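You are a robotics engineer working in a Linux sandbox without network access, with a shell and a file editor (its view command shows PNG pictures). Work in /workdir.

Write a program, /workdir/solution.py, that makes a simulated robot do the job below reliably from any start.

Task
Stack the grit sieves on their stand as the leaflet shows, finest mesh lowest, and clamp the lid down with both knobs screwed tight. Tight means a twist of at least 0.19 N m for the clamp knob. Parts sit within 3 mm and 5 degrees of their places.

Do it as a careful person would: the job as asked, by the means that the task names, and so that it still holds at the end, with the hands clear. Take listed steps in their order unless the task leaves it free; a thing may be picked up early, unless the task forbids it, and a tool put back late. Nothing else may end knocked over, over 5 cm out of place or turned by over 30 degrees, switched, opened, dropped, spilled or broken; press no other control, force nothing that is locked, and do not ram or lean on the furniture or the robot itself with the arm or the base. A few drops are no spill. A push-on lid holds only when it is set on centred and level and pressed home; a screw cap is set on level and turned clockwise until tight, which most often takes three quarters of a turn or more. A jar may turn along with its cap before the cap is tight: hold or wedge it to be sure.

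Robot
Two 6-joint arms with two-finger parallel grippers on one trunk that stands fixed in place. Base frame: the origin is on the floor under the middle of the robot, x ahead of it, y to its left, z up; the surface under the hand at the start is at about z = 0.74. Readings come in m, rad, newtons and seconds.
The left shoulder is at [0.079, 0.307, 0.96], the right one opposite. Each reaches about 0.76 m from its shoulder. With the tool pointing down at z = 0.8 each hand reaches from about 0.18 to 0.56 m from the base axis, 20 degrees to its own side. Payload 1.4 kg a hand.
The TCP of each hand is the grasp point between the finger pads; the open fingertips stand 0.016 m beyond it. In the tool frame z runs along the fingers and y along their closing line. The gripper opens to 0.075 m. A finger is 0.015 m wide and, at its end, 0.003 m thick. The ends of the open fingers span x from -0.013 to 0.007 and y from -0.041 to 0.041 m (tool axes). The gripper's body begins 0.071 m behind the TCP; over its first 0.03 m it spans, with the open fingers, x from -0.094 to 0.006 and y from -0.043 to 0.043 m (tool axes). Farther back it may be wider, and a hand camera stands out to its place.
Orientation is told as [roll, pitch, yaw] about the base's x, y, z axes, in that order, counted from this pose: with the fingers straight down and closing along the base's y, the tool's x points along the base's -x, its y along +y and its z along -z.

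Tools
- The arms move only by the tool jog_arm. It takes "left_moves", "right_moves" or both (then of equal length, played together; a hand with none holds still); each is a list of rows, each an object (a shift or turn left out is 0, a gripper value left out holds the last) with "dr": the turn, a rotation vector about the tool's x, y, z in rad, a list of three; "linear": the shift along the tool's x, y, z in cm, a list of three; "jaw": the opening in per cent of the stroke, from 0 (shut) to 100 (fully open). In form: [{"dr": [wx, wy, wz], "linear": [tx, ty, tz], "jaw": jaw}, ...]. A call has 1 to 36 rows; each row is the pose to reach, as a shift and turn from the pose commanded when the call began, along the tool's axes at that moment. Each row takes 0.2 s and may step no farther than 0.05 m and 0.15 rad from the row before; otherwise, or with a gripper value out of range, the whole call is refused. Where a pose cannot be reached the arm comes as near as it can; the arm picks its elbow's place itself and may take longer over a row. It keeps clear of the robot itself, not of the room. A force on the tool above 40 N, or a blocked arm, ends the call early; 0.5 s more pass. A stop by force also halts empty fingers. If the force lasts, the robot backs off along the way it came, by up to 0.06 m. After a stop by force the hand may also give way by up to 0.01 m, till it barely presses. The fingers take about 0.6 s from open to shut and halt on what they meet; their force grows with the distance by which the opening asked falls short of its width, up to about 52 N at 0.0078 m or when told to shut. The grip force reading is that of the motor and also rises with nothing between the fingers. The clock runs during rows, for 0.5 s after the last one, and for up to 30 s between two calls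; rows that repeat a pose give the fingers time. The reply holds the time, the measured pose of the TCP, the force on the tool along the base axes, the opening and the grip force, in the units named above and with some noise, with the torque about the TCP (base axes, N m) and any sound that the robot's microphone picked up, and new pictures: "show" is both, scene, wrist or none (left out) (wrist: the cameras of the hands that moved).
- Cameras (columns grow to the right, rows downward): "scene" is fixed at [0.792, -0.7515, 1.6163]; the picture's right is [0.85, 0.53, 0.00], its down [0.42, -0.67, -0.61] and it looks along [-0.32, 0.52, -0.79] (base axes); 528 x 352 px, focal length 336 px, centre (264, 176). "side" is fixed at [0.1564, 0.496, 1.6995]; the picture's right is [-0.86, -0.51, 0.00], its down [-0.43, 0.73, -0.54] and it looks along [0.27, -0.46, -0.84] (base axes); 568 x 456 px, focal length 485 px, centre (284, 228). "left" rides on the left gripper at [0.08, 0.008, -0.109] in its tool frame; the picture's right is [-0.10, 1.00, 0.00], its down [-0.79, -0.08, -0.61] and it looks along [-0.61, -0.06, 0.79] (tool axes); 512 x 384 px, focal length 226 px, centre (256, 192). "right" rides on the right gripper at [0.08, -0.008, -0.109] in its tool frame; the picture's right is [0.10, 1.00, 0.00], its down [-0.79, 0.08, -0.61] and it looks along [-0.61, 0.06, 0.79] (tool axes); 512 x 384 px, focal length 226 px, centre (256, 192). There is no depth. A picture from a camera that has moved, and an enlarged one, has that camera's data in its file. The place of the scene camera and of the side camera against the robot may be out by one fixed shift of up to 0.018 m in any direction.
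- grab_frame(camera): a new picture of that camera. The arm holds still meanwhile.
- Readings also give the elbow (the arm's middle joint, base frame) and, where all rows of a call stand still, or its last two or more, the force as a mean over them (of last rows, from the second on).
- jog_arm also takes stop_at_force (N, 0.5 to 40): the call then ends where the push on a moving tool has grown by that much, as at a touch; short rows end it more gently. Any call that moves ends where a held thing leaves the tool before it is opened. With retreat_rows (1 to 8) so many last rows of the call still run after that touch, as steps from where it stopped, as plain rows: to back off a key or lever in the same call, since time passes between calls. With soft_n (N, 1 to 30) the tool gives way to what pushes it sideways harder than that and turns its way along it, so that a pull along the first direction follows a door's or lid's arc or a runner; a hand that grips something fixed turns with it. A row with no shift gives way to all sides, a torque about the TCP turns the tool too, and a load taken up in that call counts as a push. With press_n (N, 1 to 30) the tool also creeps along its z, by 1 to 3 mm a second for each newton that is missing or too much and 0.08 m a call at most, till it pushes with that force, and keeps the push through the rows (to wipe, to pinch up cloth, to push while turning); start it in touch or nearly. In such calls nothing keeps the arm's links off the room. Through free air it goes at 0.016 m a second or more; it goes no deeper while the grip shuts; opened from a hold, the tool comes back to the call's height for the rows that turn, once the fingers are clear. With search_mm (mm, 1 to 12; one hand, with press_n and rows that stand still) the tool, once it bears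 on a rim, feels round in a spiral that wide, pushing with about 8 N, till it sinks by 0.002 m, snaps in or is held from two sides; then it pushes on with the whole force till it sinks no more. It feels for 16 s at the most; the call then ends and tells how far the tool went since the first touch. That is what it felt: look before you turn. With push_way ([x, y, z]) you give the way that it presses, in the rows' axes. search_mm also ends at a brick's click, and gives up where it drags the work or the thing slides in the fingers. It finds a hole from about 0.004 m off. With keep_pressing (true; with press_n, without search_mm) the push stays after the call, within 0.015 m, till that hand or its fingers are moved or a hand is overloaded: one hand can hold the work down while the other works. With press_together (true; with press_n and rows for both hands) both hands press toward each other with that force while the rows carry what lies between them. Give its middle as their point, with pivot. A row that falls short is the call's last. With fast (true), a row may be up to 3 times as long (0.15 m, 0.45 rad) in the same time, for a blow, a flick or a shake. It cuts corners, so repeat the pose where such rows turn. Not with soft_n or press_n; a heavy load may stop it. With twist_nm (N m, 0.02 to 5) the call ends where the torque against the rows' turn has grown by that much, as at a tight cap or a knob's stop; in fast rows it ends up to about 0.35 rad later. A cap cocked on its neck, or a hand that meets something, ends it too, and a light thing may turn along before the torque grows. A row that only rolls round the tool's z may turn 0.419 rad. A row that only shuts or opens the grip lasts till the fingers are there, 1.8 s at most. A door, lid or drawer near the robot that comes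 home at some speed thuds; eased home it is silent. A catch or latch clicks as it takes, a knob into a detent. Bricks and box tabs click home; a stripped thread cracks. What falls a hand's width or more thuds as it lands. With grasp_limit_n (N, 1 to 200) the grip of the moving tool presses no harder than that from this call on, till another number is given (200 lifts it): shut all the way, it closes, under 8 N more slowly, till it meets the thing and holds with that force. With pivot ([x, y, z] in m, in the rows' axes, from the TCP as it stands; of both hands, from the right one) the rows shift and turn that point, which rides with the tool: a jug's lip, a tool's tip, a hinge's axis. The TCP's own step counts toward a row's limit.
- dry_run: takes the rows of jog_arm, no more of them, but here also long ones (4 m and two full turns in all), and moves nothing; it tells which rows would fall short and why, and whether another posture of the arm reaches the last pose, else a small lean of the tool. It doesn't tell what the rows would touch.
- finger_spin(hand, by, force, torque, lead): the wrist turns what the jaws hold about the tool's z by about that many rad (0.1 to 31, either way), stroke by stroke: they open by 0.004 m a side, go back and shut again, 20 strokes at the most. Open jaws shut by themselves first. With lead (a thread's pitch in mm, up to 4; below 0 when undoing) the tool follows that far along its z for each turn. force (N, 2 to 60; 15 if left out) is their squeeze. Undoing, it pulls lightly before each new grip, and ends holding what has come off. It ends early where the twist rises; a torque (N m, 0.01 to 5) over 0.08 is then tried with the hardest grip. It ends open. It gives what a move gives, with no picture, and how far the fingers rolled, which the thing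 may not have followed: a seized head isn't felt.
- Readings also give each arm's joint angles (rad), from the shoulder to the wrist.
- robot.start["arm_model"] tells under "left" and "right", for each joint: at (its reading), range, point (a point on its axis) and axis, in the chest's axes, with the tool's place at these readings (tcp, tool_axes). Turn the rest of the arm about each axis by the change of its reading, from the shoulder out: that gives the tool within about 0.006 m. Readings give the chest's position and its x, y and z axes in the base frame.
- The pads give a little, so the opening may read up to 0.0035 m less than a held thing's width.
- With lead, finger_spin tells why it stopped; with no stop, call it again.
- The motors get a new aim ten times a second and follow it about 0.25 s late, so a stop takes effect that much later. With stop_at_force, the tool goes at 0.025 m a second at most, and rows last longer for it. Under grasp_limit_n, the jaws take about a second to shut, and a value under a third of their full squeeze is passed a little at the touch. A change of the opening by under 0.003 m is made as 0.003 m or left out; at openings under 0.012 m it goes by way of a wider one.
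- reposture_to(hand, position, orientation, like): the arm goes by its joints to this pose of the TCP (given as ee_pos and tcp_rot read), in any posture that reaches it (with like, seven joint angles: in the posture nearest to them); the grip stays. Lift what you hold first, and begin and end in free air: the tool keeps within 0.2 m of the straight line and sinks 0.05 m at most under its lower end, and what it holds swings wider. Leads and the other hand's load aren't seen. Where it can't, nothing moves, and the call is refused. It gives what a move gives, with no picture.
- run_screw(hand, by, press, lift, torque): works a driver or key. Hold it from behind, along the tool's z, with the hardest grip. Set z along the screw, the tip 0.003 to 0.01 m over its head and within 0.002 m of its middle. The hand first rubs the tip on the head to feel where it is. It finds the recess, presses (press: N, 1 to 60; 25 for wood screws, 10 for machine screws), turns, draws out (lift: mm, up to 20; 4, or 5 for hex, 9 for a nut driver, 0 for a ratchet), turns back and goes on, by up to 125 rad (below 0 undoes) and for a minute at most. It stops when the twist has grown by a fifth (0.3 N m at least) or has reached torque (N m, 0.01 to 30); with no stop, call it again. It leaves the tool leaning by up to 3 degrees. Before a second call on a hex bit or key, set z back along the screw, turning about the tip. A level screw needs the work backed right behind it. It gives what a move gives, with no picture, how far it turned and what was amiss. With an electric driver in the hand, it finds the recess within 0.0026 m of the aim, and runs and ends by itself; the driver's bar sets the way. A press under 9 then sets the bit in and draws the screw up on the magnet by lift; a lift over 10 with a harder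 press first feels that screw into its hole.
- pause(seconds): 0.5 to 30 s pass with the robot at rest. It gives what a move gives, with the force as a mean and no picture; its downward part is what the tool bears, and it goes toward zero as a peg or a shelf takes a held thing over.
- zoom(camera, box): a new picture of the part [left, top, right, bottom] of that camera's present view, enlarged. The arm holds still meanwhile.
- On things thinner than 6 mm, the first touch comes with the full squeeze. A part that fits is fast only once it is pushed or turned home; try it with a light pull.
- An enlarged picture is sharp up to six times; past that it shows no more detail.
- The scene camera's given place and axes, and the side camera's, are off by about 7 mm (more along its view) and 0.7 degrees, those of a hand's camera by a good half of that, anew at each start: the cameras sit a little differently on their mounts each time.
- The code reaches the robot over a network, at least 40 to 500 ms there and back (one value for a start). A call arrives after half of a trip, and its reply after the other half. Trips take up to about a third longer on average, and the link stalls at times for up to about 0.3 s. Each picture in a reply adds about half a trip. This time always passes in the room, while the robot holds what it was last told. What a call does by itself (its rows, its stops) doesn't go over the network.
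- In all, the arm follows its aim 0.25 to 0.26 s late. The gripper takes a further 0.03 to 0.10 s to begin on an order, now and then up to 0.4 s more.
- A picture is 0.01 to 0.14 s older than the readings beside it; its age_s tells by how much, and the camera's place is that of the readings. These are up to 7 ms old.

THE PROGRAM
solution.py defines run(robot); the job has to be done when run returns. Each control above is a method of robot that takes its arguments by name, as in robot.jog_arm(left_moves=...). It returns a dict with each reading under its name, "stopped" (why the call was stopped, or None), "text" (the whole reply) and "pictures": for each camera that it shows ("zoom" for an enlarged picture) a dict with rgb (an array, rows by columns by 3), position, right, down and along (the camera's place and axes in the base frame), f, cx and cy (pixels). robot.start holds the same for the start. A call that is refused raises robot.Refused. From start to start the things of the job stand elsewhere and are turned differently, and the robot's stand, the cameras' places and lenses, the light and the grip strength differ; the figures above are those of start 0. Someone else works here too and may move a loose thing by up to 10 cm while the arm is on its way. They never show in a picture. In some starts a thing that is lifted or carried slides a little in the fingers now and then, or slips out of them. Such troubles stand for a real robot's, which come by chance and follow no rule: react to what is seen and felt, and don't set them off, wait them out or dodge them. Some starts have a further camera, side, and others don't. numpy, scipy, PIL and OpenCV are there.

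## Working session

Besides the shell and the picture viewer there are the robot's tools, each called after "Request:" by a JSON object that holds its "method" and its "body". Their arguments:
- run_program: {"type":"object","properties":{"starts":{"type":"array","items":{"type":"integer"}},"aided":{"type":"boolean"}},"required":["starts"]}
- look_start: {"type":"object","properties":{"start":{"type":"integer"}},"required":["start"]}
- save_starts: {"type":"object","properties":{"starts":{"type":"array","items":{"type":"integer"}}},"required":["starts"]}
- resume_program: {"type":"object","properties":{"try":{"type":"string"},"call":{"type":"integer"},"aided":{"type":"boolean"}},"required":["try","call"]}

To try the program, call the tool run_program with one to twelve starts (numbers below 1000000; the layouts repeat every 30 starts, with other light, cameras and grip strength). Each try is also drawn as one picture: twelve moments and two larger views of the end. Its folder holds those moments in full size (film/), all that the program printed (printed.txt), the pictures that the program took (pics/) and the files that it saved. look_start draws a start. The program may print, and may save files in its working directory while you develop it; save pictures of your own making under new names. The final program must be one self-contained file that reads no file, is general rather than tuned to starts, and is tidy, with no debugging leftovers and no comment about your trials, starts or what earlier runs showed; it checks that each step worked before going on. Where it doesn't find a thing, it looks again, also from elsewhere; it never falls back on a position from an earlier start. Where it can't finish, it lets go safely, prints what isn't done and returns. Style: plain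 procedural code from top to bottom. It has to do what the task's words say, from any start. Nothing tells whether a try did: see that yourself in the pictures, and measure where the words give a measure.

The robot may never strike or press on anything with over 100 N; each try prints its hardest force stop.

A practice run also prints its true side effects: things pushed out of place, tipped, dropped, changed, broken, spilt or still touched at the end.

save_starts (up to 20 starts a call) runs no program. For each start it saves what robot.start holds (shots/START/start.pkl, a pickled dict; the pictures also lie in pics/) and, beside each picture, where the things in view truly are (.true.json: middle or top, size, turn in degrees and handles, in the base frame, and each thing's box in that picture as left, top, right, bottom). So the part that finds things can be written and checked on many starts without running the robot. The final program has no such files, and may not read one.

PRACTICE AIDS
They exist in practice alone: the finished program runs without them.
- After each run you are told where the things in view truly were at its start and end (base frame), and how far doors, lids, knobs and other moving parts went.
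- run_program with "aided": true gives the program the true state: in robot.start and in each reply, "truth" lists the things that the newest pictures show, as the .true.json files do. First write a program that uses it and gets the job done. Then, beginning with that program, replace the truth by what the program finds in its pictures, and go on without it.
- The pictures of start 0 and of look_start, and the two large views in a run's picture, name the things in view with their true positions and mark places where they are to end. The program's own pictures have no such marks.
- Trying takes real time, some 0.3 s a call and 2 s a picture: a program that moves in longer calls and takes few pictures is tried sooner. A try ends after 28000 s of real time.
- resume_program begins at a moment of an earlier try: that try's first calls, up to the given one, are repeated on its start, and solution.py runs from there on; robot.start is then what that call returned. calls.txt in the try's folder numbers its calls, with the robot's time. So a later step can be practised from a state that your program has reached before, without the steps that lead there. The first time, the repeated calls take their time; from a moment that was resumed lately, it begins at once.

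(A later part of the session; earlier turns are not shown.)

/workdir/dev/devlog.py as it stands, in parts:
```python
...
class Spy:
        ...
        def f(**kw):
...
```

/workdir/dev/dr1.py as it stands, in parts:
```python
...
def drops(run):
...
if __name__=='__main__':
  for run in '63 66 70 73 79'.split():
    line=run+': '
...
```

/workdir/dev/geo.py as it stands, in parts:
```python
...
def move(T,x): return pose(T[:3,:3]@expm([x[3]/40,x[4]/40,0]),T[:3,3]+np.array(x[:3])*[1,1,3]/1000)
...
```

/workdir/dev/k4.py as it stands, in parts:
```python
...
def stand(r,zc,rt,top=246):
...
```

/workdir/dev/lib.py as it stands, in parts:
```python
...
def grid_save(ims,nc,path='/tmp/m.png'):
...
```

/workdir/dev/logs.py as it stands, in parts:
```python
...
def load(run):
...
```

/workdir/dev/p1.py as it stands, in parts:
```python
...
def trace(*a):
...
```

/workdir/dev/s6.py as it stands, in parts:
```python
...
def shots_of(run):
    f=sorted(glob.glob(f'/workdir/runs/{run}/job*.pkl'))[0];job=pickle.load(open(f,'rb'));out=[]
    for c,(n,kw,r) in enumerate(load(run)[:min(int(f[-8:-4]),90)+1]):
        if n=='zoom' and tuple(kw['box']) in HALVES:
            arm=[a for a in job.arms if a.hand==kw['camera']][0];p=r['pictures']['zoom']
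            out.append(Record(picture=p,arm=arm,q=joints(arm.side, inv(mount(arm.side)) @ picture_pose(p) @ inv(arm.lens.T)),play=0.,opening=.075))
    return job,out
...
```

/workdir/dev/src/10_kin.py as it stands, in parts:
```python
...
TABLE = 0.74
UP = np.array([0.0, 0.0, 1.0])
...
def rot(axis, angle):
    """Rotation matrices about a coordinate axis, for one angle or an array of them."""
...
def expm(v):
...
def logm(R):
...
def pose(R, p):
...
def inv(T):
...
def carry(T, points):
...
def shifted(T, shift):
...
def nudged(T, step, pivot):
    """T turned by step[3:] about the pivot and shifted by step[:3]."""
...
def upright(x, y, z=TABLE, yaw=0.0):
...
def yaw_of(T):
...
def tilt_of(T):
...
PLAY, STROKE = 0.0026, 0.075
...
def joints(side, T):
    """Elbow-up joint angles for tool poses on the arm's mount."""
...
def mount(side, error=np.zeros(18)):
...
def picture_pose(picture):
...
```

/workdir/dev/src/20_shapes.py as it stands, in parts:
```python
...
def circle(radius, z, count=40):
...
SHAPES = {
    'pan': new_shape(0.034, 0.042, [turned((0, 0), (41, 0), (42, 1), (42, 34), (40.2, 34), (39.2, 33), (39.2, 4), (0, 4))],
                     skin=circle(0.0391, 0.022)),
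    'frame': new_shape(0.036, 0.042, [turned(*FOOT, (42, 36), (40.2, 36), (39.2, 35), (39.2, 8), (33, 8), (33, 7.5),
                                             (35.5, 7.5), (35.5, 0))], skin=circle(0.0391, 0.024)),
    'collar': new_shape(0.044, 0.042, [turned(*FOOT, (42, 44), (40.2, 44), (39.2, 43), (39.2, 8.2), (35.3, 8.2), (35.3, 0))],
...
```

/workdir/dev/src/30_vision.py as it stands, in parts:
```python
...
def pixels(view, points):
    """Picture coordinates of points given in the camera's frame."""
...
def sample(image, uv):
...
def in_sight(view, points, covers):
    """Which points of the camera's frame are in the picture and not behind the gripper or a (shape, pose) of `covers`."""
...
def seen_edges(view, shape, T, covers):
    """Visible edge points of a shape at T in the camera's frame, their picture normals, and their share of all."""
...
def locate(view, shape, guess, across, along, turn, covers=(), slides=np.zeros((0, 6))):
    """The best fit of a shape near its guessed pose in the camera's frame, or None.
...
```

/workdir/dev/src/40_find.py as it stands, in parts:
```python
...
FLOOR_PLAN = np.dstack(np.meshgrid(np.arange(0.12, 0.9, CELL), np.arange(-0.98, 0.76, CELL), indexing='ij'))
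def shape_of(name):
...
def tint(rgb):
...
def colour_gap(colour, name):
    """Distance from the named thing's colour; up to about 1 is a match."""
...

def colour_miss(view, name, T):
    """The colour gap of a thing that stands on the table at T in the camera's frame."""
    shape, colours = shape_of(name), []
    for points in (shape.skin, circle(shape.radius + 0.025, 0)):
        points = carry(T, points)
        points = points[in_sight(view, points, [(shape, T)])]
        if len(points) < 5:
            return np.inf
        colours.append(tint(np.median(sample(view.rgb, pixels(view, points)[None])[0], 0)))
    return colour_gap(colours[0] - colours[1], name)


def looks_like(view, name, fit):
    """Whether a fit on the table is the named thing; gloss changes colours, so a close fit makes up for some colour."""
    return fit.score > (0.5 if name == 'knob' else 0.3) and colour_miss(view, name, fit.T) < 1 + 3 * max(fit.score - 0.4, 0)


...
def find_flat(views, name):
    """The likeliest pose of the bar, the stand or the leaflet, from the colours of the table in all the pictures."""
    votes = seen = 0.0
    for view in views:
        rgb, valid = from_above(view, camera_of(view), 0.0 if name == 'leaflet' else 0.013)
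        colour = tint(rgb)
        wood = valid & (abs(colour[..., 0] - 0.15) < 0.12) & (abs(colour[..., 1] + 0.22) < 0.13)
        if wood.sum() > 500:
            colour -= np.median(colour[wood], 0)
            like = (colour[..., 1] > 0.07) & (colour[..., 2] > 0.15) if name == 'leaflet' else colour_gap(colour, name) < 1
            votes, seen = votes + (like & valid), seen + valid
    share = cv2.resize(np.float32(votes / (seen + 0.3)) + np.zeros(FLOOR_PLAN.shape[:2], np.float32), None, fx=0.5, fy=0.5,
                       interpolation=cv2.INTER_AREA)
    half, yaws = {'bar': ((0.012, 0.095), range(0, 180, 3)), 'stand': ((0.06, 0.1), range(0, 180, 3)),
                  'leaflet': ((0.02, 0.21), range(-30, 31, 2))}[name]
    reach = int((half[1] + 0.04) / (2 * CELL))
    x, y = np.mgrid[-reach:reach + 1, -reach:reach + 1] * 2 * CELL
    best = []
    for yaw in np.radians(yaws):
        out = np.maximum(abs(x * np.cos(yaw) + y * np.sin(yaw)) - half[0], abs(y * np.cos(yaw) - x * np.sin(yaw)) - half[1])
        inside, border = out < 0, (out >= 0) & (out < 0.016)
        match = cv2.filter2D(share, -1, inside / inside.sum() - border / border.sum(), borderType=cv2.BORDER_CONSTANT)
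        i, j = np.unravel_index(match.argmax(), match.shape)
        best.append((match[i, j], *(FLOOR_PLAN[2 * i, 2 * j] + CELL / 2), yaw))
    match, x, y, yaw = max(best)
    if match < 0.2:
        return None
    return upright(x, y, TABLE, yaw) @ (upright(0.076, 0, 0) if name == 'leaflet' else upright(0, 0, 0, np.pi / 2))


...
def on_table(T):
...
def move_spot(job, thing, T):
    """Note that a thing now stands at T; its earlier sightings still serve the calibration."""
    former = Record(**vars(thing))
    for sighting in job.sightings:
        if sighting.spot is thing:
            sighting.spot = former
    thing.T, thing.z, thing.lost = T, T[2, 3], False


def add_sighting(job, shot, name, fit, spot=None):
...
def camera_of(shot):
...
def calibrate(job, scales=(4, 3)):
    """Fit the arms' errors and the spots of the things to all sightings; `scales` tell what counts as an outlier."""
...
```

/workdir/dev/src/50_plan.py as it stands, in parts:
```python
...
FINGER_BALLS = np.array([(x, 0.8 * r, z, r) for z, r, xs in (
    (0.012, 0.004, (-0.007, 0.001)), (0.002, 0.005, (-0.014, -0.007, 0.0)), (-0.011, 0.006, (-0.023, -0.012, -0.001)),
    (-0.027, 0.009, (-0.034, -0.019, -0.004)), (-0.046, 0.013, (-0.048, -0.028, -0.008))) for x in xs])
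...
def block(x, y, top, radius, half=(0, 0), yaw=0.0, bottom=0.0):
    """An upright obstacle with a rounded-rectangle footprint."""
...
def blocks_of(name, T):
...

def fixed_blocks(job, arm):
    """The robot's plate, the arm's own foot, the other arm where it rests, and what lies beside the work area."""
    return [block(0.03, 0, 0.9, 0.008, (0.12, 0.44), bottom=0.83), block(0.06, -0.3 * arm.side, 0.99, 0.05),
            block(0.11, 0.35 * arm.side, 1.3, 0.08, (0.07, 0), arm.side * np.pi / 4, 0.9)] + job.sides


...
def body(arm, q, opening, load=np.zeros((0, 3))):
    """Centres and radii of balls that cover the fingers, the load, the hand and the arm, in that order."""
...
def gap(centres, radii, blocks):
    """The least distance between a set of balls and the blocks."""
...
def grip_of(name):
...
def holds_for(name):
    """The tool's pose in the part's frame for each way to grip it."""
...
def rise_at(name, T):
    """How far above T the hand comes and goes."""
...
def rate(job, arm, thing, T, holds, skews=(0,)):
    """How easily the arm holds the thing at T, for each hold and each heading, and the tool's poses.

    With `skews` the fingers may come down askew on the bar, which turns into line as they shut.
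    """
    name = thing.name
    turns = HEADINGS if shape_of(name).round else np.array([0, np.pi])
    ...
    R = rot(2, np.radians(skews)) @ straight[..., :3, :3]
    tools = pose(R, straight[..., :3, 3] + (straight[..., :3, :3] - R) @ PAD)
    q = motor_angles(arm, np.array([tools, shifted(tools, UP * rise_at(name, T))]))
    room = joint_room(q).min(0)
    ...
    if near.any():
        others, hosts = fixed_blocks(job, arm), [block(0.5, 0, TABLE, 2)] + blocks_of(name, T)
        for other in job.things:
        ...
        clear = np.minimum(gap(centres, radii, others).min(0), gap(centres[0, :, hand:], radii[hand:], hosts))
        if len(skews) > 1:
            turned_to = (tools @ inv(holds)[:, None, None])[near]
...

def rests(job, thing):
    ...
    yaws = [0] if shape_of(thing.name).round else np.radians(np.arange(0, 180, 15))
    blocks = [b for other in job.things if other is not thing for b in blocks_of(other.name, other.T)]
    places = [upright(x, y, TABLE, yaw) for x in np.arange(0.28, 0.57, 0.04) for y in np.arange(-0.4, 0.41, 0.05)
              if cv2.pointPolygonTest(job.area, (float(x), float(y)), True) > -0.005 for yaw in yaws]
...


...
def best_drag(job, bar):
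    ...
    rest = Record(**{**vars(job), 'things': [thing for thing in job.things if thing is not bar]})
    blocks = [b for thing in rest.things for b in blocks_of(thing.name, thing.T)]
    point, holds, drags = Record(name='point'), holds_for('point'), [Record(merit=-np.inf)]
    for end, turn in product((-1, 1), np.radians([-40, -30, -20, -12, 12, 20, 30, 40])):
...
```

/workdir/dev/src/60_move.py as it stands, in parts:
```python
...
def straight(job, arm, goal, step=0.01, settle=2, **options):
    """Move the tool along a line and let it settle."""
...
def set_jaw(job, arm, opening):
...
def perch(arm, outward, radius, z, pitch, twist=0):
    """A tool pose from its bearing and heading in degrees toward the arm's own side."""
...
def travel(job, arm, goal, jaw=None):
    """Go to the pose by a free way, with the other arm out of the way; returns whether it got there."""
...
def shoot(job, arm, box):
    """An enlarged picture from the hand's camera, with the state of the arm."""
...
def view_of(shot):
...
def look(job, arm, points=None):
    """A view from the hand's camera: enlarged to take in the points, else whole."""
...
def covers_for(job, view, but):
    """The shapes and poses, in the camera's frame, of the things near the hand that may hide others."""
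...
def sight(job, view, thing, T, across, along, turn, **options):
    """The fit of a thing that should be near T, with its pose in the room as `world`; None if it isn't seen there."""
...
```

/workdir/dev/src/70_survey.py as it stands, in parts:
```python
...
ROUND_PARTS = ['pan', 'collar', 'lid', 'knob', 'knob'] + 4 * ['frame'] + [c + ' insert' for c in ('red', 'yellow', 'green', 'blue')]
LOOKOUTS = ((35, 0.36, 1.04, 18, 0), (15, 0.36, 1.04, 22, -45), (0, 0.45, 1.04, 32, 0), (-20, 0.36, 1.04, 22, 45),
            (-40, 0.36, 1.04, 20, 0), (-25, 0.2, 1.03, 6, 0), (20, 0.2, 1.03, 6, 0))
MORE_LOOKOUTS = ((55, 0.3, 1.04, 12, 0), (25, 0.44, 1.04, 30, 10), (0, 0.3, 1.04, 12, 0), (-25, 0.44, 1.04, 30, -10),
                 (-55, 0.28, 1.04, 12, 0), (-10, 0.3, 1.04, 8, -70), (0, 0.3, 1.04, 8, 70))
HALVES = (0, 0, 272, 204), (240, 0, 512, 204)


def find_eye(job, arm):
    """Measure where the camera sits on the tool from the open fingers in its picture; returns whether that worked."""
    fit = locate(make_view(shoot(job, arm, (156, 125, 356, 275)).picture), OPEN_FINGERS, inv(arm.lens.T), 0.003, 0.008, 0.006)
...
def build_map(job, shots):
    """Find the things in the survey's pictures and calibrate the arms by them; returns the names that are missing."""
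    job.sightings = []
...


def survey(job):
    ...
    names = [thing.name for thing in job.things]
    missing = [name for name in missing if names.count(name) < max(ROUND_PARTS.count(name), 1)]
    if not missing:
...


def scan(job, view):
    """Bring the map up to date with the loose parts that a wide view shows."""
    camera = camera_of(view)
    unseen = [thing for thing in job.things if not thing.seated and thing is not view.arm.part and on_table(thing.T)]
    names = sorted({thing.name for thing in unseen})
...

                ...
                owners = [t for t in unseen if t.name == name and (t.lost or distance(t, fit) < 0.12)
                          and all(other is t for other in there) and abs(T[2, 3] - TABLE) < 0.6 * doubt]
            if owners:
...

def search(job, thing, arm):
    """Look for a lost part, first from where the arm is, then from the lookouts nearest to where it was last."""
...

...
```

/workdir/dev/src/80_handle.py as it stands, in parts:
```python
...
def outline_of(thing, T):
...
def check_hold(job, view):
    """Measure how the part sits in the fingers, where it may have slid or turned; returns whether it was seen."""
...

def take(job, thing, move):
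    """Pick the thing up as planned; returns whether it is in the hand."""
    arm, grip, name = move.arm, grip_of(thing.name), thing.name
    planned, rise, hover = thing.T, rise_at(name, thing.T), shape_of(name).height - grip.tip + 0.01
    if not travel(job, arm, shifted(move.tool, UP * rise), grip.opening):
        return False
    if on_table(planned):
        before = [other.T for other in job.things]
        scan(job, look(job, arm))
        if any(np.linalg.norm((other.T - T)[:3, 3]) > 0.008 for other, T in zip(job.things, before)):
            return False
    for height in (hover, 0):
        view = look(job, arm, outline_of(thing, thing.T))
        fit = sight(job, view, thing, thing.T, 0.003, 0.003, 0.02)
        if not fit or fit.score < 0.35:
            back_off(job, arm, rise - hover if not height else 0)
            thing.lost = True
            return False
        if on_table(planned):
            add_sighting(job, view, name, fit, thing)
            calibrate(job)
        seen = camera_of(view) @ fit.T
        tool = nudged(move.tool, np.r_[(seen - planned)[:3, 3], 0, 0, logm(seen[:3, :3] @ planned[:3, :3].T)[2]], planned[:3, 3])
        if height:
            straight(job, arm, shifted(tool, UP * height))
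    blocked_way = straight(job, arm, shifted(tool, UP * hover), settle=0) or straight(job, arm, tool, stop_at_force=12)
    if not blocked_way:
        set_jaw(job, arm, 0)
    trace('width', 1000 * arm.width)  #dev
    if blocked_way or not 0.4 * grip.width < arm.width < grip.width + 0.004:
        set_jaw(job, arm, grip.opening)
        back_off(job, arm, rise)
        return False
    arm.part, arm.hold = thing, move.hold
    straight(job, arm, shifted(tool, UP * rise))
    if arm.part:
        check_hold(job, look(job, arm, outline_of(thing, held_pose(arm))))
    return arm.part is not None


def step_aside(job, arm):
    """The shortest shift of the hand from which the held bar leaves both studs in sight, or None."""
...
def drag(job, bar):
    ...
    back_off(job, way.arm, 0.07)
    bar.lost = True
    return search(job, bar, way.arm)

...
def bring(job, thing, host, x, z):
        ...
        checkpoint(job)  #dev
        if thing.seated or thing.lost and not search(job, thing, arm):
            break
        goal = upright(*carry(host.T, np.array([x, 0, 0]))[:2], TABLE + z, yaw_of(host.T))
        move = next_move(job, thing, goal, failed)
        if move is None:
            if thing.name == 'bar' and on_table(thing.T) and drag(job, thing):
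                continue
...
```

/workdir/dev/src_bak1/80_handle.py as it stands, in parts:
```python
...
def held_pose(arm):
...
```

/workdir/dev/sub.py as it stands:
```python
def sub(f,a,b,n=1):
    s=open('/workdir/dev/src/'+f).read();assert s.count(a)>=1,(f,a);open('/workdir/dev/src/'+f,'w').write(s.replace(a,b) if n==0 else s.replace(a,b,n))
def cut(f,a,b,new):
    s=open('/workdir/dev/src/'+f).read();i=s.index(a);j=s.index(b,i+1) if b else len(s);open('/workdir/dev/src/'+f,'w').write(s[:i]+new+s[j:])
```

View /tmp/m.png

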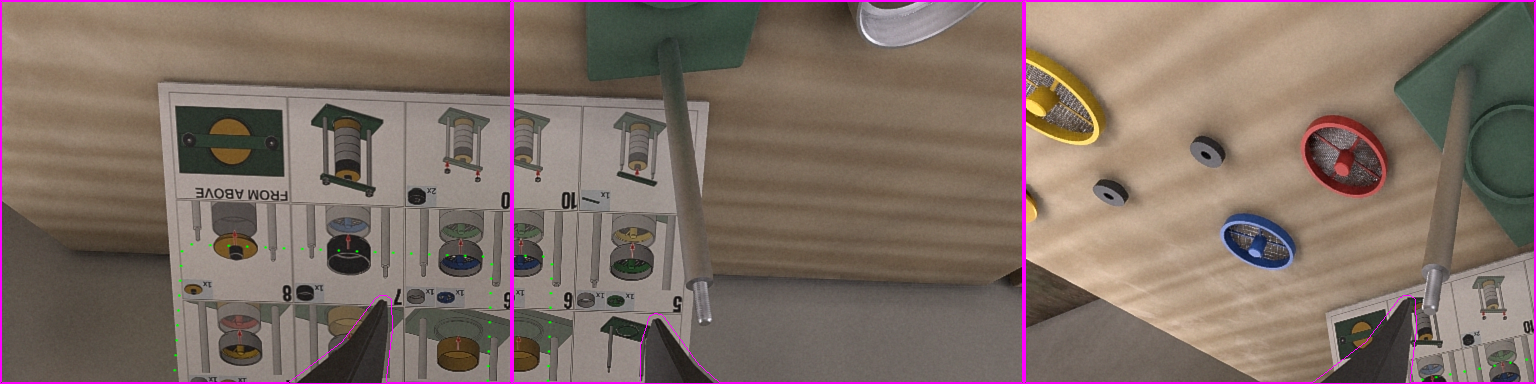

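```bash
cd /workdir/dev && export OMP_NUM_THREADS=1 && python - <<'E'
from sub import *
sub('40_find.py',"(colour[..., 1] > 0.07) & (colour[..., 2] > 0.15) if name","colour[..., 1] - colour[..., 0] > 0.13 if name")
sub('40_find.py',"'leaflet': ((0.02, 0.21), range(-30, 31, 2))}","'leaflet': ((0.05, 0.21), range(-30, 31, 2))}")
sub('40_find.py',"""        inside, border = out < 0, (out >= 0) & (out < 0.016)
""","""        inside, border = out < 0, (out >= 0) & (out < 0.016) & ((x * np.cos(yaw) + y * np.sin(yaw) < 0) | (name != 'leaflet'))
""")
sub('40_find.py',"upright(0.076, 0, 0) if name","upright(0.046, 0, 0) if name")
sub('40_find.py',"    if match < 0.2:\n","    trace('flat', name, match, level=2)  #dev\n    if match < 0.2:\n")
E
cat > s7.py <<'E'
from s6 import *
import lib
M=[]
lib.trace=lambda *a,**k:M.append(a[2])
for d in sorted(glob.glob('/workdir/runs/02[012]*'))[int(sys.argv[1])::2]:
    run=d.split('/')[-1]
    if not os.path.exists(d+'/log.pkl'): continue
    job,sh=shots_of(run);sh=sh[:28];V=[view_of(s) for s in sh];M.clear()
    T=find_flat(V,'leaflet');old=[t.T for t in job.things if t.name=='leaflet']
    fits=[locate(v,SHAPES['leaflet'],inv(camera_of(v))@T,.004,.004,.025) for v in V]
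    print(run,'match %.2f'%M[0],np.round(1000*(T-old[0])[:2,3]) if old else T[:2,3],'%.1f'%np.degrees(yaw_of(T)-(yaw_of(old[0]) if old else 0)),'support %.1f'%sum(f.score*f.share for f in fits if f and f.share>.35 and f.score>.3))
E
(python s7.py 0 > /tmp/a.txt & python s7.py 1 > /tmp/b.txt; wait; cat /tmp/a.txt /tmp/b.txt | sort | cut -c5- | paste - -)
```

```text
start0 match 0.70 [-7.  1.] -0.9 support 2.5	start11 match 0.80 [-6. -2.] 0.6 support 2.4
start12 match 0.77 [-7. -0.] -0.8 support 2.3	start15 match 0.75 [-9.  1.] 0.0 support 3.1
start16 match 0.78 [-6. -1.] -0.7 support 2.8	start18 match 0.77 [-6.  3.] 0.6 support 2.4
start2 match 0.80 [-8. -1.] 1.4 support 0.9	start5 match 0.80 [-7. -5.] -0.3 support 2.5
start7 match 0.77 [-2. -1.] -0.5 support 3.8	start8 match 0.73 [-2. -3.] -0.2 support 3.3
start9 match 0.78 [-12.  -1.] 1.0 support 2.1	start31 match 0.74 [-8.  2.] -0.1 support 1.7
start33 match 0.77 [-217. -883.] -1.4 support 0.8	start34 match 0.76 [-5.  0.] -0.3 support 1.9
start36 match 0.75 [-8.  2.] 0.9 support 3.6	start40 match 0.78 [-7. -6.] 0.7 support 1.8
start42 match 0.77 [-8. -2.] -0.3 support 2.0	start43 match 0.68 [-7. -6.] -1.7 support 2.1
start44 match 0.77 [-4.  5.] 1.4 support 2.4	start45 match 0.75 [-140.  -13.] 1.3 support 3.2
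start47 match 0.75 [-4. -2.] -0.1 support 3.1	start48 match 0.76 [-8.  4.] 0.4 support 2.3
start49 match 0.76 [-6.  6.] -1.1 support 2.2	start61 match 0.72 [ 0.723 -0.367] 0.0 support 1.9
start63 match 0.76 [-7. -0.] -2.1 support 2.2	start66 match 0.76 [-7.  1.] 0.7 support 3.5
start70 match 0.78 [-4. -4.] 0.8 support 1.8	start73 match 0.68 [-4. -4.] -1.0 support 1.9
start79 match 0.78 [-3. -0.] -1.0 support 2.1	
```

```bash
cd /workdir/dev && export OMP_NUM_THREADS=1 && python - <<'E'
from sub import *
sub('40_find.py',"upright(0.046, 0, 0) if name","upright(0.052, 0, 0) if name")
from lib import *
for run in '021_start33 022_start63 021_start45 020_start15'.split():
    job=pickle.load(open(sorted(glob.glob(f'/workdir/runs/{run}/job*.pkl'))[0],'rb'))
    print(run,[t.T[:2,3] for t in job.things if t.name=='leaflet'])
E
```

```text
021_start33 [array([0.804 , 0.1076])]
022_start63 [array([0.7979, 0.1053])]
021_start45 [array([ 0.9706, -0.0001])]
020_start15 [array([ 0.84  , -0.0141])]
```

```bash
cd /workdir/dev && export OMP_NUM_THREADS=1 && python - <<'E'
from sub import *
sub('40_find.py',"""    share = cv2.resize(np.float32(votes / (seen + 0.3)) + np.zeros(FLOOR_PLAN.shape[:2], np.float32), None, fx=0.5, fy=0.5,
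                       interpolation=cv2.INTER_AREA)
""","""    share, rest = (cv2.resize(np.float32(count / (seen + 0.3)), None, fx=0.5, fy=0.5, interpolation=cv2.INTER_AREA)
                   for count in (votes, seen - votes))
""")
sub('40_find.py',"    votes = seen = 0.0\n","    votes = seen = np.zeros(FLOOR_PLAN.shape[:2])\n")
sub('40_find.py',"""        match = cv2.filter2D(share, -1, inside / inside.sum() - border / border.sum(), borderType=cv2.BORDER_CONSTANT)
""","""        match = np.prod([cv2.filter2D(image, -1, mask / mask.sum(), borderType=cv2.BORDER_CONSTANT)
                         for image, mask in ((share, inside), (rest, border))], 0)
""")
sub('40_find.py',"    if match < 0.2:","    if match < 0.15:")
E
cat > s7.py <<'E'
from s6 import *
import lib
M=[]
lib.trace=lambda *a,**k:M.append(a[2])
for d in sorted(glob.glob('/workdir/runs/02[012]*'))[int(sys.argv[1])::2]:
    run=d.split('/')[-1]
    if not os.path.exists(d+'/log.pkl'): continue
    job,sh=shots_of(run);sh=sh[:28];V=[view_of(s) for s in sh];line=run[9:]
    for name in ('leaflet','stand','bar'):
        M.clear();T=find_flat(V,name);old=[t.T for t in job.things if t.name==name]
        line+=' %.2f %d/%.0f'%(M[0],1000*np.linalg.norm((T-old[0])[:2,3]),(np.degrees(yaw_of(T)-yaw_of(old[0]))+90)%180-90) if old else ' %.2f new'%M[0]
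    print(line)
E
(python s7.py 0 > /tmp/a.txt & python s7.py 1 > /tmp/b.txt; wait; cat /tmp/a.txt /tmp/b.txt | sort -n | paste - - -)
```

```text
0 0.69 1/-1 0.77 2/1 0.79 2/1	2 0.77 1/1 0.73 2/2 0.68 2/-1	5 0.78 4/-0 0.77 2/-1 0.70 2/1
7 0.76 3/-0 0.69 2/-2 0.61 1/-1	8 0.72 5/-0 0.72 2/1 0.75 0/2	9 0.76 6/1 0.75 4/1 0.71 2/1
11 0.77 1/1 0.77 2/0 0.73 4/-2	12 0.75 1/-1 0.73 4/-0 0.74 1/-1	15 0.74 3/0 0.77 1/0 0.75 1/-1
16 0.76 1/-1 0.74 4/-2 0.71 2/-1	18 0.75 2/1 0.70 4/-1 0.69 1/-1	31 0.71 3/-0 0.74 1/0 0.70 3/0
33 0.75 7/-1 0.72 2/1 0.76 2/-3	34 0.73 1/-0 0.70 2/3 0.74 2/-1	36 0.74 2/1 0.76 2/-1 0.69 1/1
40 0.76 5/1 0.74 1/-0 0.75 2/0	42 0.75 3/-0 0.72 3/-0 0.74 1/2	43 0.66 5/-2 0.74 2/3 0.71 2/1
44 0.75 5/1 0.73 0/2 0.76 2/1	45 0.74 134/1 0.75 0/0 0.70 0/-1	47 0.74 1/-0 0.76 0/1 0.79 1/-1
48 0.74 3/0 0.71 1/-1 0.69 0/-1	49 0.74 5/-1 0.74 3/-1 0.77 1/-1	61 0.70 new 0.69 1/0 0.68 3/0
63 0.74 0/-2 0.69 1/1 0.66 3/0	66 0.74 1/1 0.77 3/-1 0.74 1/1	70 0.76 4/1 0.75 2/-0 0.75 1/-3
73 0.66 4/-1 0.71 1/3 0.64 3/1	79 0.75 3/-1 0.59 2/-1 0.66 2/-1	
```

```bash
cd /workdir/dev && export OMP_NUM_THREADS=1 && python - <<'E'
from sub import *
sub('70_survey.py',"if names.count(name) < max(ROUND_PARTS.count(name), 1)]","if name != 'leaflet' and names.count(name) < max(ROUND_PARTS.count(name), 1)]")
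E
cat > dr2.py <<'E'
from dr1 import *
out=[];W=[]
for run in '63 66 70 73 79'.split():
    run='022_start'+run;L=load(run)
    for d in drops(run):
        if d.t is None or d.t['centre'][2]<.7: continue
        if not d.lost and d.t.get('tilt',0)<4: continue
        job=pickle.load(open(f'/workdir/runs/{run}/job{d.first:04d}.pkl','rb'))
        d.thing=min((t for t in job.things if t.name==d.name and t.lost),key=lambda t:np.linalg.norm(t.T[:2,3]-d.at[:2]))
        job.sightings=[];d.job=job;d.shots=[]
        st=[t for t in L[0][2]['truth'] if 'stand' in t['name']][0];d.gauge=job.stand.T[:2,3]-st['centre'][:2]
        d.true=np.array(d.t['centre'])+np.r_[d.gauge,0]
        for c in range(d.first+1,d.last):
            n,kw,r=L[c]
            if n=='zoom':
                arm=[a for a in job.arms if a.hand==kw['camera']][0];p=r['pictures']['zoom']
                d.shots.append(Record(picture=p,arm=arm,q=joints(arm.side, inv(mount(arm.side)) @ picture_pose(p) @ inv(arm.lens.T)),play=0.,opening=arm.width if c==d.first+1 else .075))
        out.append(d)
pickle.dump(out,open('/tmp/drops.pkl','wb'));print(len(out))
ims=[]
for i,d in enumerate(out):
    best=None
    for s in d.shots:
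        v=view_of(s);p=carry(inv(camera_of(v)),d.true[None])
        if in_sight(v,p+circle(.03,0,8),[]).all() and (best is None or v.f/p[0,2]>best[0]): best=(v.f/p[0,2],v,pixels(v,p)[0])
    im=np.zeros((150,150,3),np.uint8)
    if best:
        k=150/(.17*best[0]);im=cv2.warpAffine(best[1].rgb[:,:,::-1].astype(np.uint8),np.array([[-k,0,75+k*best[2][0]],[0,-k,75+k*best[2][1]]]),(150,150))
    cv2.putText(im,'%d %s %d'%(i,d.name[:3],d.t.get('tilt',0)),(2,12),0,.45,(0,255,255),1);ims.append(im)
grid_save(ims,10)
E
python dr2.py
```

```text
49
```

View /tmp/m.png

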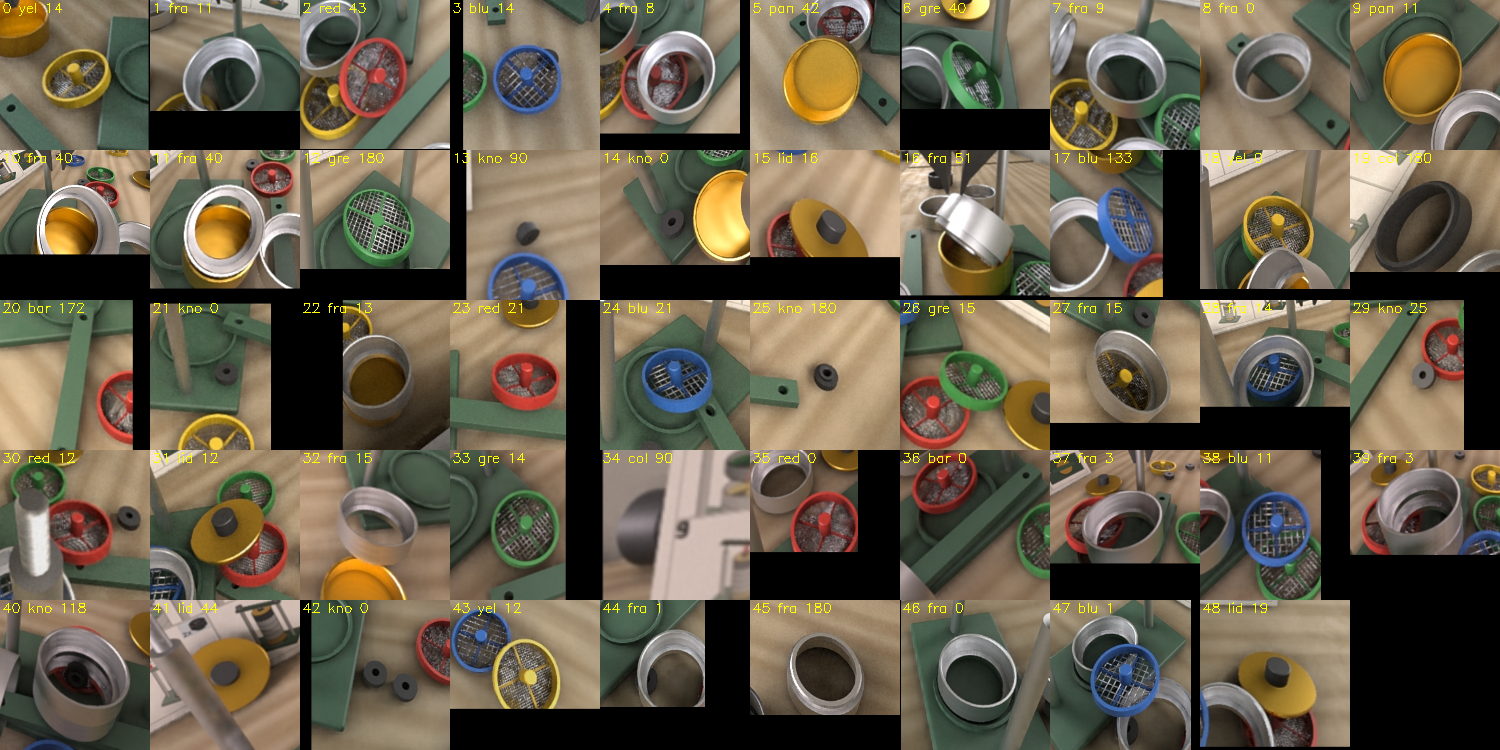

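```bash
cd /workdir/dev && export OMP_NUM_THREADS=1 && python - <<'E'
from sub import *
cut('40_find.py','def colour_miss(','def looks_like(','''def is_wood(colour):
    return (abs(colour[..., 0] - 0.15) < 0.12) & (abs(colour[..., 1] + 0.22) < 0.13)


def colour_miss(view, name, T):
    """The colour gap of a thing at T in the camera's frame, judged against the table around it."""
    shape = shape_of(name)
    skin, around = (tint(sample(view.rgb, pixels(view, carry(T, points))[None])[0])[in_sight(view, carry(T, points), [(shape, T)])]
                    for points in (shape.skin, np.vstack([circle(shape.radius + out, 0) for out in (0.025, 0.06)])))
    around = around[is_wood(around)]
    return colour_gap(np.median(skin, 0) - np.median(around, 0), name) if min(len(skin), len(around)) >= 5 else np.inf


''')
sub('40_find.py',"wood = valid & (abs(colour[..., 0] - 0.15) < 0.12) & (abs(colour[..., 1] + 0.22) < 0.13)","wood = valid & is_wood(colour)")
sub('40_find.py',"Whether a fit on the table is the named thing","Whether a fit is the named thing")
E
python - <<'E'
from lib import *
O=pickle.load(open('/tmp/cols.pkl','rb'));t=np.array([tint(o[4][1]) for o in O]);runs=np.array([o[0] for o in O])
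m=np.array([np.median(t[runs==r],0) for r in sorted(set(runs))]);print('wood per run min/mean/max',m.min(0),m.mean(0),m.max(0));print('all',np.percentile(t,[1,99],axis=0))
E
cat > dr3.py <<'E'
from lib import *
LEANS = [expm([tilt * np.cos(a), tilt * np.sin(a), 0]) for tilt, count in ((0, 1), (0.25, 6), (0.5, 10), (0.75, 12))
         for a in np.arange(count) * 2 * np.pi / count]
def find_fallen(job, view, thing):
    camera, shape = camera_of(view), shape_of(thing.name)
    known = covers_for(job, view, thing)
    view = Record(**{**vars(view), 'field': view.field.copy()})
    for other, T in known:
        for u, v in pixels(view, seen_edges(view, other, T, known)[0]):
            cv2.circle(view.field, (round(u), round(v)), 4, 0, -1)
    fits = []
    for R in LEANS if shape.round else rot(2, np.radians(np.arange(0, 180, 6))):
        guess = inv(camera) @ pose(R, np.r_[thing.T[:2, 3], TABLE + 0.02])
        fit = locate(view, shape, guess, 0.03, 0.02, 0.15)
        if fit and fit.share > 0.6:
            fit.world = camera @ fit.T; fit.miss = colour_miss(view, thing.name, fit.T)
            fit.dup = any(other is shape and np.linalg.norm((T - fit.T)[:3, 3]) < 0.015 for other, T in known)
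            fits.append(fit)
    return fits
if __name__=='__main__':
    D=pickle.load(open('/tmp/drops.pkl','rb'));R={}
    for i,d in list(enumerate(D))[int(sys.argv[1])::2]:
        for k,s in enumerate(d.shots):
            v=view_of(s);p=carry(inv(camera_of(v)),d.thing.T[None,:3,3])
            if in_sight(v,p,[]).all() and np.linalg.norm(p)<v.f/700:
                t=time.time();R[i,k]=(find_fallen(d.job,v,d.thing),time.time()-t)
    pickle.dump(R,open(f'/tmp/dr{sys.argv[1]}.pkl','wb'))
E
cat > dr4.py <<'E'
from lib import *
D=pickle.load(open('/tmp/drops.pkl','rb'));R={}
for j in (0,1): R.update(pickle.load(open(f'/tmp/dr{j}.pkl','rb')))
print('time',np.mean([r[1] for r in R.values()]))
for i,d in enumerate(D):
    line='%d %s t%d:'%(i,d.name[:3],d.t.get('tilt',0));sh=shape_of(d.name)
    for (j,k),(fits,_) in sorted(R.items()):
        if j==i:
            fits=[f for f in fits if not f.dup and f.miss<1+3*max(f.score-.4,0) and f.world[2,3]>TABLE-.008]
            if fits:
                f=max(fits,key=lambda f:f.score);line+=' [%.2f e%d t%d]'%(f.score,1000*np.linalg.norm(carry(f.world,UP*sh.height/2)-d.true),np.degrees(tilt_of(f.world)))
            else: line+=' -'
    print(line)
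E
(python dr3.py 0 & python dr3.py 1; wait); python dr4.py | paste - - | column -t -s$'\t'
```

```text
wood per run min/mean/max [ 0.0945 -0.2431  4.8781] [ 0.1402 -0.1869  4.9733] [ 0.1925 -0.1188  5.1257]
all [[ 0.0795 -0.2841  4.5596]
 [ 0.2336 -0.1063  5.2478]]bash: column: command not found
```

```bash
cd /workdir/dev && python dr4.py | paste - -
```

```text
time 2.992428458399243	0 yel t14: [0.65 e3 t13]
1 fra t11: [0.40 e1 t11] - - [0.45 e2 t11] [0.50 e0 t11] [0.43 e2 t11]	2 red t43: - [0.53 e1 t42] [0.49 e1 t43]
3 blu t14: [0.59 e1 t14] [0.62 e3 t13] - [0.62 e2 t14] [0.57 e4 t14] [0.59 e3 t13]	4 fra t8: [0.49 e110 t10] [0.44 e112 t10]
5 pan t42: [0.58 e2 t41] [0.37 e7 t42] -	6 gre t40: [0.39 e2 t40] [0.39 e3 t43] [0.43 e3 t39]
7 fra t9: [0.42 e0 t9] [0.45 e3 t9]	8 fra t0: [0.51 e2 t0] [0.42 e3 t0] -
9 pan t11: [0.51 e3 t10] - [0.44 e2 t11] [0.58 e1 t11]	10 fra t40: [0.54 e1 t39] - [0.41 e1 t42] [0.54 e1 t39]
11 fra t40: [0.48 e15 t25] [0.41 e197 t1]	12 gre t180: [0.44 e9 t1] [0.28 e7 t2] - [0.43 e8 t0] [0.35 e23 t10]
13 kno t90: - [0.33 e83 t23] [0.21 e107 t11] [0.35 e11 t6] [0.53 e62 t52]	14 kno t0: - [0.70 e2 t2]
15 lid t16:	16 fra t51: [0.16 e43 t14] [0.30 e33 t10]
17 blu t133: - [0.31 e18 t46] [0.32 e8 t46] [0.24 e12 t45]	18 yel t0: [0.55 e1 t0] [0.48 e2 t0] - [0.56 e1 t1] [0.54 e3 t0]
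19 col t180: - - -	20 bar t172: [0.17 e123 t8] [0.36 e45 t11]
21 kno t0: [0.62 e4 t1] [0.56 e2 t1]	22 fra t13: [0.44 e1 t12] [0.47 e2 t12] [0.48 e11 t11]
23 red t21: [0.54 e2 t20] [0.57 e2 t21] [0.51 e3 t21]	24 blu t21: [0.51 e2 t20] [0.41 e1 t20]
25 kno t180: [0.33 e105 t42] [0.54 e9 t30] [0.66 e6 t11]	26 gre t15: [0.49 e2 t15] -
27 fra t15: [0.19 e7 t32] [0.39 e2 t14] [0.45 e0 t14]	28 fra t14: [0.30 e41 t6] [0.50 e1 t14] [0.45 e1 t14]
29 kno t25: [0.51 e6 t19] [0.58 e2 t25] - [0.61 e7 t17]	30 red t12:
31 lid t12: [0.57 e2 t11] [0.40 e121 t19] [0.50 e1 t11]	32 fra t15: [0.39 e2 t14] [0.38 e1 t15]
33 gre t14: [0.60 e1 t14]	34 col t90: - -
35 red t0: [0.51 e1 t0] - [0.56 e1 t0] [0.56 e2 t0] [0.54 e1 t0]	36 bar t0: [0.59 e9 t3] [0.47 e4 t3]
37 fra t3: [0.45 e0 t3] [0.47 e1 t3] [0.47 e1 t4] [0.20 e18 t43] [0.51 e1 t3]	38 blu t11: [0.52 e1 t10] [0.66 e2 t11] [0.45 e4 t10]
39 fra t3: [0.41 e28 t3] [0.37 e27 t3] [0.47 e24 t2] [0.38 e28 t3]	40 kno t118: [0.26 e33 t20] [0.56 e92 t52]
41 lid t44: [0.23 e185 t28] - [0.34 e211 t4] [0.25 e227 t29]	42 kno t0: [0.68 e2 t2] [0.70 e0 t2]
43 yel t12: [0.66 e2 t11] [0.73 e4 t12]	44 fra t1: [0.51 e1 t1] [0.53 e1 t1] [0.50 e1 t1]
45 fra t180: [0.28 e11 t46] [0.26 e4 t43] [0.26 e14 t49]	46 fra t0: [0.46 e1 t0] [0.41 e0 t0] [0.55 e0 t0] [0.53 e1 t0]
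47 blu t1: [0.60 e0 t1] [0.65 e1 t1] [0.33 e35 t35] [0.61 e1 t1]	48 lid t19: [0.51 e1 t18]
```

```bash
cd /workdir/dev && export OMP_NUM_THREADS=1 && cp -r src src_bak4 && python - <<'E'
from sub import *
sub('70_survey.py',"unseen = [thing for thing in job.things if not thing.seated and thing is not view.arm.part and on_table(thing.T)]",
 "unseen = [t for t in job.things if not t.seated and t is not view.arm.part and (t.lost or on_table(t.T))]")
sub('70_survey.py',"and abs(T[2, 3] - TABLE) < 0.6 * doubt]","and abs(T[2, 3] - TABLE) < 0.6 * doubt and tilt_of(T) < 0.1]")
cut('70_survey.py','def search(',None,'''def find_fallen(job, view, thing, near):
    """The fits of a part that may lie on other things or lean on them, within a hand's width of the point `near`."""
    camera, shape, known = camera_of(view), shape_of(thing.name), covers_for(job, view, thing)
    if not in_sight(view, carry(inv(camera), near[None]), [])[0] or np.linalg.norm(near - camera[:3, 3]) > view.f / 700:
        return []
    view = Record(**{**vars(view), 'field': view.field.copy()})
    for other, T in known:
        for u, v in pixels(view, seen_edges(view, other, T, known)[0]):
            cv2.circle(view.field, (round(u), round(v)), 4, 0, -1)
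    fits = [locate(view, shape, inv(camera) @ pose(R, near), 0.03, 0.02, 0.15) for R in (LEANS if shape.round else YAWS)]
    return [Record(score=fit.score - 0.15 * (thing.name == 'knob'), T=camera @ fit.T) for fit in fits
            if fit and fit.share > 0.6 and looks_like(view, thing.name, fit) and (camera @ fit.T)[2, 3] > TABLE - 0.008
            and not any(other is shape and np.linalg.norm((T - fit.T)[:3, 3]) < 0.015 for other, T in known)]


def search(job, thing, arm, goal):
    """Look for a lost part: from where the arm is, then from the lookouts nearest to where it was last, or to its goal."""
    last = np.r_[thing.T[:2, 3], TABLE + 0.02]
    places, fallen = [last] + [goal[:3, 3]] * (np.linalg.norm(goal[:2, 3] - last[:2]) < 0.06), []

    def remoteness(entry):
        camera = perch(*entry) @ entry[0].eye
        return np.linalg.norm(carry(inv(camera), last) - [0, -0.1, 0.33])

    lookouts = sorted([(other, *lookout) for other in job.arms for lookout in LOOKOUTS + MORE_LOOKOUTS], key=remoteness)
    for count, entry in enumerate([None] + lookouts):
        if entry and not travel(job, entry[0], perch(*entry), STROKE):
            continue
        for view in [view_of(shoot(job, entry[0], box)) for box in HALVES] if entry else [look(job, arm)]:
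            scan(job, view)
            fallen += [fit for near in places if thing.lost and count < 8 for fit in find_fallen(job, view, thing, near)]
        best = max(fallen, key=lambda fit: fit.score, default=None)
        if thing.lost and best and best.score > max(0.55 - 0.04 * count, 0.38):
            trace('FALLEN', thing.name, best.score, best.T[:3, 3], np.degrees(tilt_of(best.T)))  #dev
            move_spot(job, thing, best.T)
        if not thing.lost:
            return True
    return False
''')
sub('70_survey.py',"HALVES = (0, 0, 272, 204), (240, 0, 512, 204)\n","""HALVES = (0, 0, 272, 204), (240, 0, 512, 204)
LEANS = [expm([tilt * np.cos(a), tilt * np.sin(a), 0]) for tilt, count in ((0, 1), (0.25, 6), (0.5, 10), (0.75, 12))
         for a in np.arange(count) * 2 * np.pi / count]
YAWS = rot(2, np.radians(np.arange(0, 180, 6)))
""")
sub('40_find.py',"    thing.T, thing.z, thing.lost = T, T[2, 3], False","    T = upright(*T[:2, 3], TABLE, yaw_of(T)) if on_table(T) else T\n    thing.T, thing.z, thing.lost = T, T[2, 3], False")
sub('50_plan.py',"shifted(tools, UP * rise_at(name, T))]))","shifted(tools, T[:3, 2] * rise_at(name, T))]))")
cut('50_plan.py',"        others, hosts = fixed_blocks","        if len(skews) > 1:","""        table = block(0.5, 0, TABLE, 2)
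        others, hosts = fixed_blocks(job, arm), [table] + blocks_of(name, T)
        for b in blocks_around(job, thing):
            (hosts if is_under(b, T) else others).append(b)
        centres, radii = body(arm, q[:, near], grip_of(name).opening)
        hand = 2 * len(FINGER_BALLS)
        clear = np.minimum(gap(centres, radii, others).min(0), gap(centres[0, :, hand:], radii[hand:], hosts))
        clear[gap(centres[0, :, :hand], radii[:hand], [table]) < -0.001] = 0
""")
sub('50_plan.py',"def fixed_blocks(job, arm):",'''def blocks_around(job, thing):
    return [b for other in job.things if other is not thing and not other.lost for b in blocks_of(other.name, other.T)]


def is_under(b, T):
    """Whether the block is what a part at T stands on or in."""
    return b[6] - b[7] < T[2, 3] - 0.001 and gap(np.array([[*T[:2, 3], b[6]]]), 0, [b]) == 0


def fixed_blocks(job, arm):''')
sub('50_plan.py',"    blocks = [b for other in job.things if other is not thing for b in blocks_of(other.name, other.T)]\n    places = [upright","    blocks = blocks_around(job, thing)\n    places = [upright")
sub('50_plan.py',"    blocks = [b for thing in rest.things for b in blocks_of(thing.name, thing.T)]\n","    blocks = blocks_around(job, bar)\n")
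cut('80_handle.py','def take(','def step_aside(','''def take(job, thing, move):
    """Pick the thing up as planned, coming along its axis; returns whether it is in the hand."""
    arm, grip, name = move.arm, grip_of(thing.name), thing.name
    planned, rise, hover = thing.T, rise_at(name, thing.T), shape_of(name).height - grip.tip + 0.01
    tool, axis, flat = move.tool, planned[:3, 2], on_table(planned)
    if not travel(job, arm, shifted(tool, axis * rise), grip.opening):
        return False
    if flat:
        before = [other.T for other in job.things]
        scan(job, look(job, arm))
        if any(np.linalg.norm((other.T - T)[:3, 3]) > 0.008 for other, T in zip(job.things, before)):
            return False
    for height in (hover, 0):
        view = look(job, arm, outline_of(thing, thing.T))
        fit = sight(job, view, thing, thing.T, 0.003, 0.003, 0.02 if flat else 0.04)
        if not fit or fit.score < 0.35:
            straight(job, arm, shifted(tool, axis * rise))
            thing.lost = True
            return False
        if flat:
            add_sighting(job, view, name, fit, thing)
            calibrate(job)
        else:
            move_spot(job, thing, fit.world)
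        seen = camera_of(view) @ fit.T
        turn = logm(seen[:3, :3] @ planned[:3, :3].T) * (UP if flat else 1)
        tool = nudged(move.tool, np.r_[(seen - planned)[:3, 3], turn], planned[:3, 3])
        if height:
            straight(job, arm, shifted(tool, axis * height))
    blocked_way = straight(job, arm, shifted(tool, axis * hover), settle=0) or straight(job, arm, tool, stop_at_force=12)
    if not blocked_way:
        set_jaw(job, arm, 0)
    trace('width', 1000 * arm.width)  #dev
    if not blocked_way and 0.4 * grip.width < arm.width < grip.width + 0.004:
        arm.part, arm.hold = thing, move.hold
    else:
        set_jaw(job, arm, grip.opening)
    straight(job, arm, shifted(tool, axis * rise))
    if arm.part:
        check_hold(job, look(job, arm, outline_of(thing, held_pose(arm))))
    return arm.part is not None


''')
sub('80_handle.py',"    bar.lost = True\n    return search(job, bar, way.arm)","    bar.lost = True\n    return search(job, bar, way.arm, bar.T)")
sub('80_handle.py',"""        if thing.seated or thing.lost and not search(job, thing, arm):
            break
        goal = upright(*carry(host.T, np.array([x, 0, 0]))[:2], TABLE + z, yaw_of(host.T))
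""","""        goal = upright(*carry(host.T, np.array([x, 0, 0]))[:2], TABLE + z, yaw_of(host.T))
        if thing.seated or thing.lost and not search(job, thing, arm, goal):
            break
""")
E
cat p1.py; cat > dr5.py <<'E'
from lib import *
import lib
lib.trace=lambda *a,**k:None
D=pickle.load(open('/tmp/drops.pkl','rb'));R={}
for j in (0,1): R.update(pickle.load(open(f'/tmp/dr{j}.pkl','rb')))
out=[]
for i,d in enumerate(D):
    fits=[f for (j,k),(fs,_) in R.items() if j==i for f in fs if np.linalg.norm(carry(f.world,UP*shape_of(d.name).height/2)-d.true)<.005]
    if not fits or d.t.get('tilt',0)>60: continue
    move_spot(d.job,d.thing,max(fits,key=lambda f:f.score).world)
    e=max(rate(d.job,a,d.thing,d.thing.T,holds_for(d.name))[0].max() for a in d.job.arms)
    out.append('%d %s t%d %.2f'%(i,d.name[:3],d.t.get('tilt',0),e))
print(' | '.join(out))
E
python dr5.py
```

```text
from lib import *
import lib,json,re
VERB=len(sys.argv)>2
def trace(*a):
    if VERB: print('   ',*[np.round(x,3) if isinstance(x,(float,np.ndarray,np.floating)) else x for x in a])
lib.trace=trace
SEATS=[('pan',.016)]+[x for k,c in enumerate(('red','yellow','green','blue')) for x in (('frame',.042+.028*k),(c+' insert',.05+.028*k))]+[('collar',.154),('lid',.19),('bar',.22),('knob',.232),('knob',.232)]
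def make_job(n):
    st=pickle.load(open(f'/workdir/shots/{n}/start.pkl','rb'))
    job=Record(arms=[new_arm(st,'left',-1.),new_arm(st,'right',1.)],sightings=[])
    tr=layout(n);job.things=[new_spot(nm,T) for nm,T in truth_parts(tr)]
    job.stand=[t for t in job.things if t.name=='stand'][0]
    job.area=cv2.convexHull(np.float32([t.T[:2,3] for t in job.things]))
    ys=job.area[:,0,1];job.sides=[block(.6,ys.max()+.64,TABLE+.14,0,(.4,.5)),block(.6,ys.min()-.64,TABLE+.14,0,(.4,.5))]
    known={2:(.826,-.124,1),12:(.785,.195,-4),4:(.77,-.405,9),15:(.823,-.012,2),16:(.785,-.005,3)}
    lf=[(*t['centre'][:2],t['yaw']+90) for t in tr if t['name']=='leaflet']
    if lf: x,y,a=lf[0]
    elif n in known: x,y,a=known[n]
    else:
        x,y,a=job.stand.T[0,3]+.23,job.stand.T[1,3],0
        while any(abs(t.T[1,3]-y)<.24 and t.T[0,3]+shape_of(t.name).radius>x-.1 for t in job.things): x+=.01
    job.things.append(new_spot('leaflet',upright(x,y,TABLE,np.radians(a))))
    return job
def park_pose(arm): return from_polar(arm,np.array([-arm.side*np.pi/4,.22,.08,0,0,.26]))
if __name__=='__main__':
  for n in eval(sys.argv[1]):
    job=make_job(n);t0=time.time();line=f'{n:2d}';worst=1;moves=0;rows=0;kn=0
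    def go(arm,T,what):
        global line,rows
        w=free_way(job,arm,T)
        if w is None: line+=f' NOWAY({what})'
        else: rows+=len(w)
        arm.q=motor_angles(arm,T)
    for a in job.arms: a.q=motor_angles(a,park_pose(a))
    cur=None
    for name,z in SEATS:
        dx=0
        if name=='knob': dx=(-POST,POST)[kn];kn+=1
        goal=job.stand.T@upright(dx,0,z)
        th=min([t for t in job.things if t.name==name and on_table(t.T)],key=lambda t:np.linalg.norm(t.T[:2,3]-goal[:2,3]))
        line+=' '+name[:2]+':'
        for k in range(4):
            m=next_move(job,th,goal,[])
            if m is None: line+='NONE';break
            arm=m.arm;moves+=1
            if cur is not None and cur is not arm: go(cur,park_pose(cur),'park')
            cur=arm;arm.width=grip_of(name).opening
            go(arm,shifted(m.tool,UP*rise_at(name,th.T)),'pick')
            arm.part,arm.hold,arm.width=th,m.hold,grip_of(name).width
            e,tools=rate(job,arm,th,m.place,m.hold[None]);worst=min(worst,e.max())
            go(arm,shifted(tools[0,e.argmax()],UP*rise_at(name,m.place)),'place')
            arm.part=None;th.T=m.place
            line+=arm.hand[0].upper()+'%d'%round(np.degrees(np.arccos(-m.hold[2,2])))
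            if m.place is goal: break
        th.T=goal
    print(line,'| moves',moves,'rows',rows,'worst %.2f'%worst,'t',round(time.time()-t0),flush=True)
0 yel t14 1.00 | 1 fra t11 0.90 | 2 red t43 0.80 | 3 blu t14 0.99 | 4 fra t8 0.99 | 5 pan t42 1.00 | 6 gre t40 -0.04 | 7 fra t9 0.91 | 8 fra t0 1.00 | 9 pan t11 0.98 | 10 fra t40 1.00 | 14 kno t0 0.59 | 16 fra t51 1.00 | 18 yel t0 0.62 | 21 kno t0 0.36 | 22 fra t13 1.00 | 23 red t21 0.98 | 24 blu t21 0.86 | 26 gre t15 0.52 | 27 fra t15 1.00 | 28 fra t14 1.00 | 29 kno t25 0.26 | 31 lid t12 0.72 | 32 fra t15 0.90 | 33 gre t14 0.96 | 35 red t0 0.94 | 36 bar t0 0.84 | 37 fra t3 0.88 | 38 blu t11 0.99 | 42 kno t0 0.55 | 43 yel t12 0.97 | 44 fra t1 0.97 | 46 fra t0 0.89 | 47 blu t1 0.95 | 48 lid t19 0.91
```

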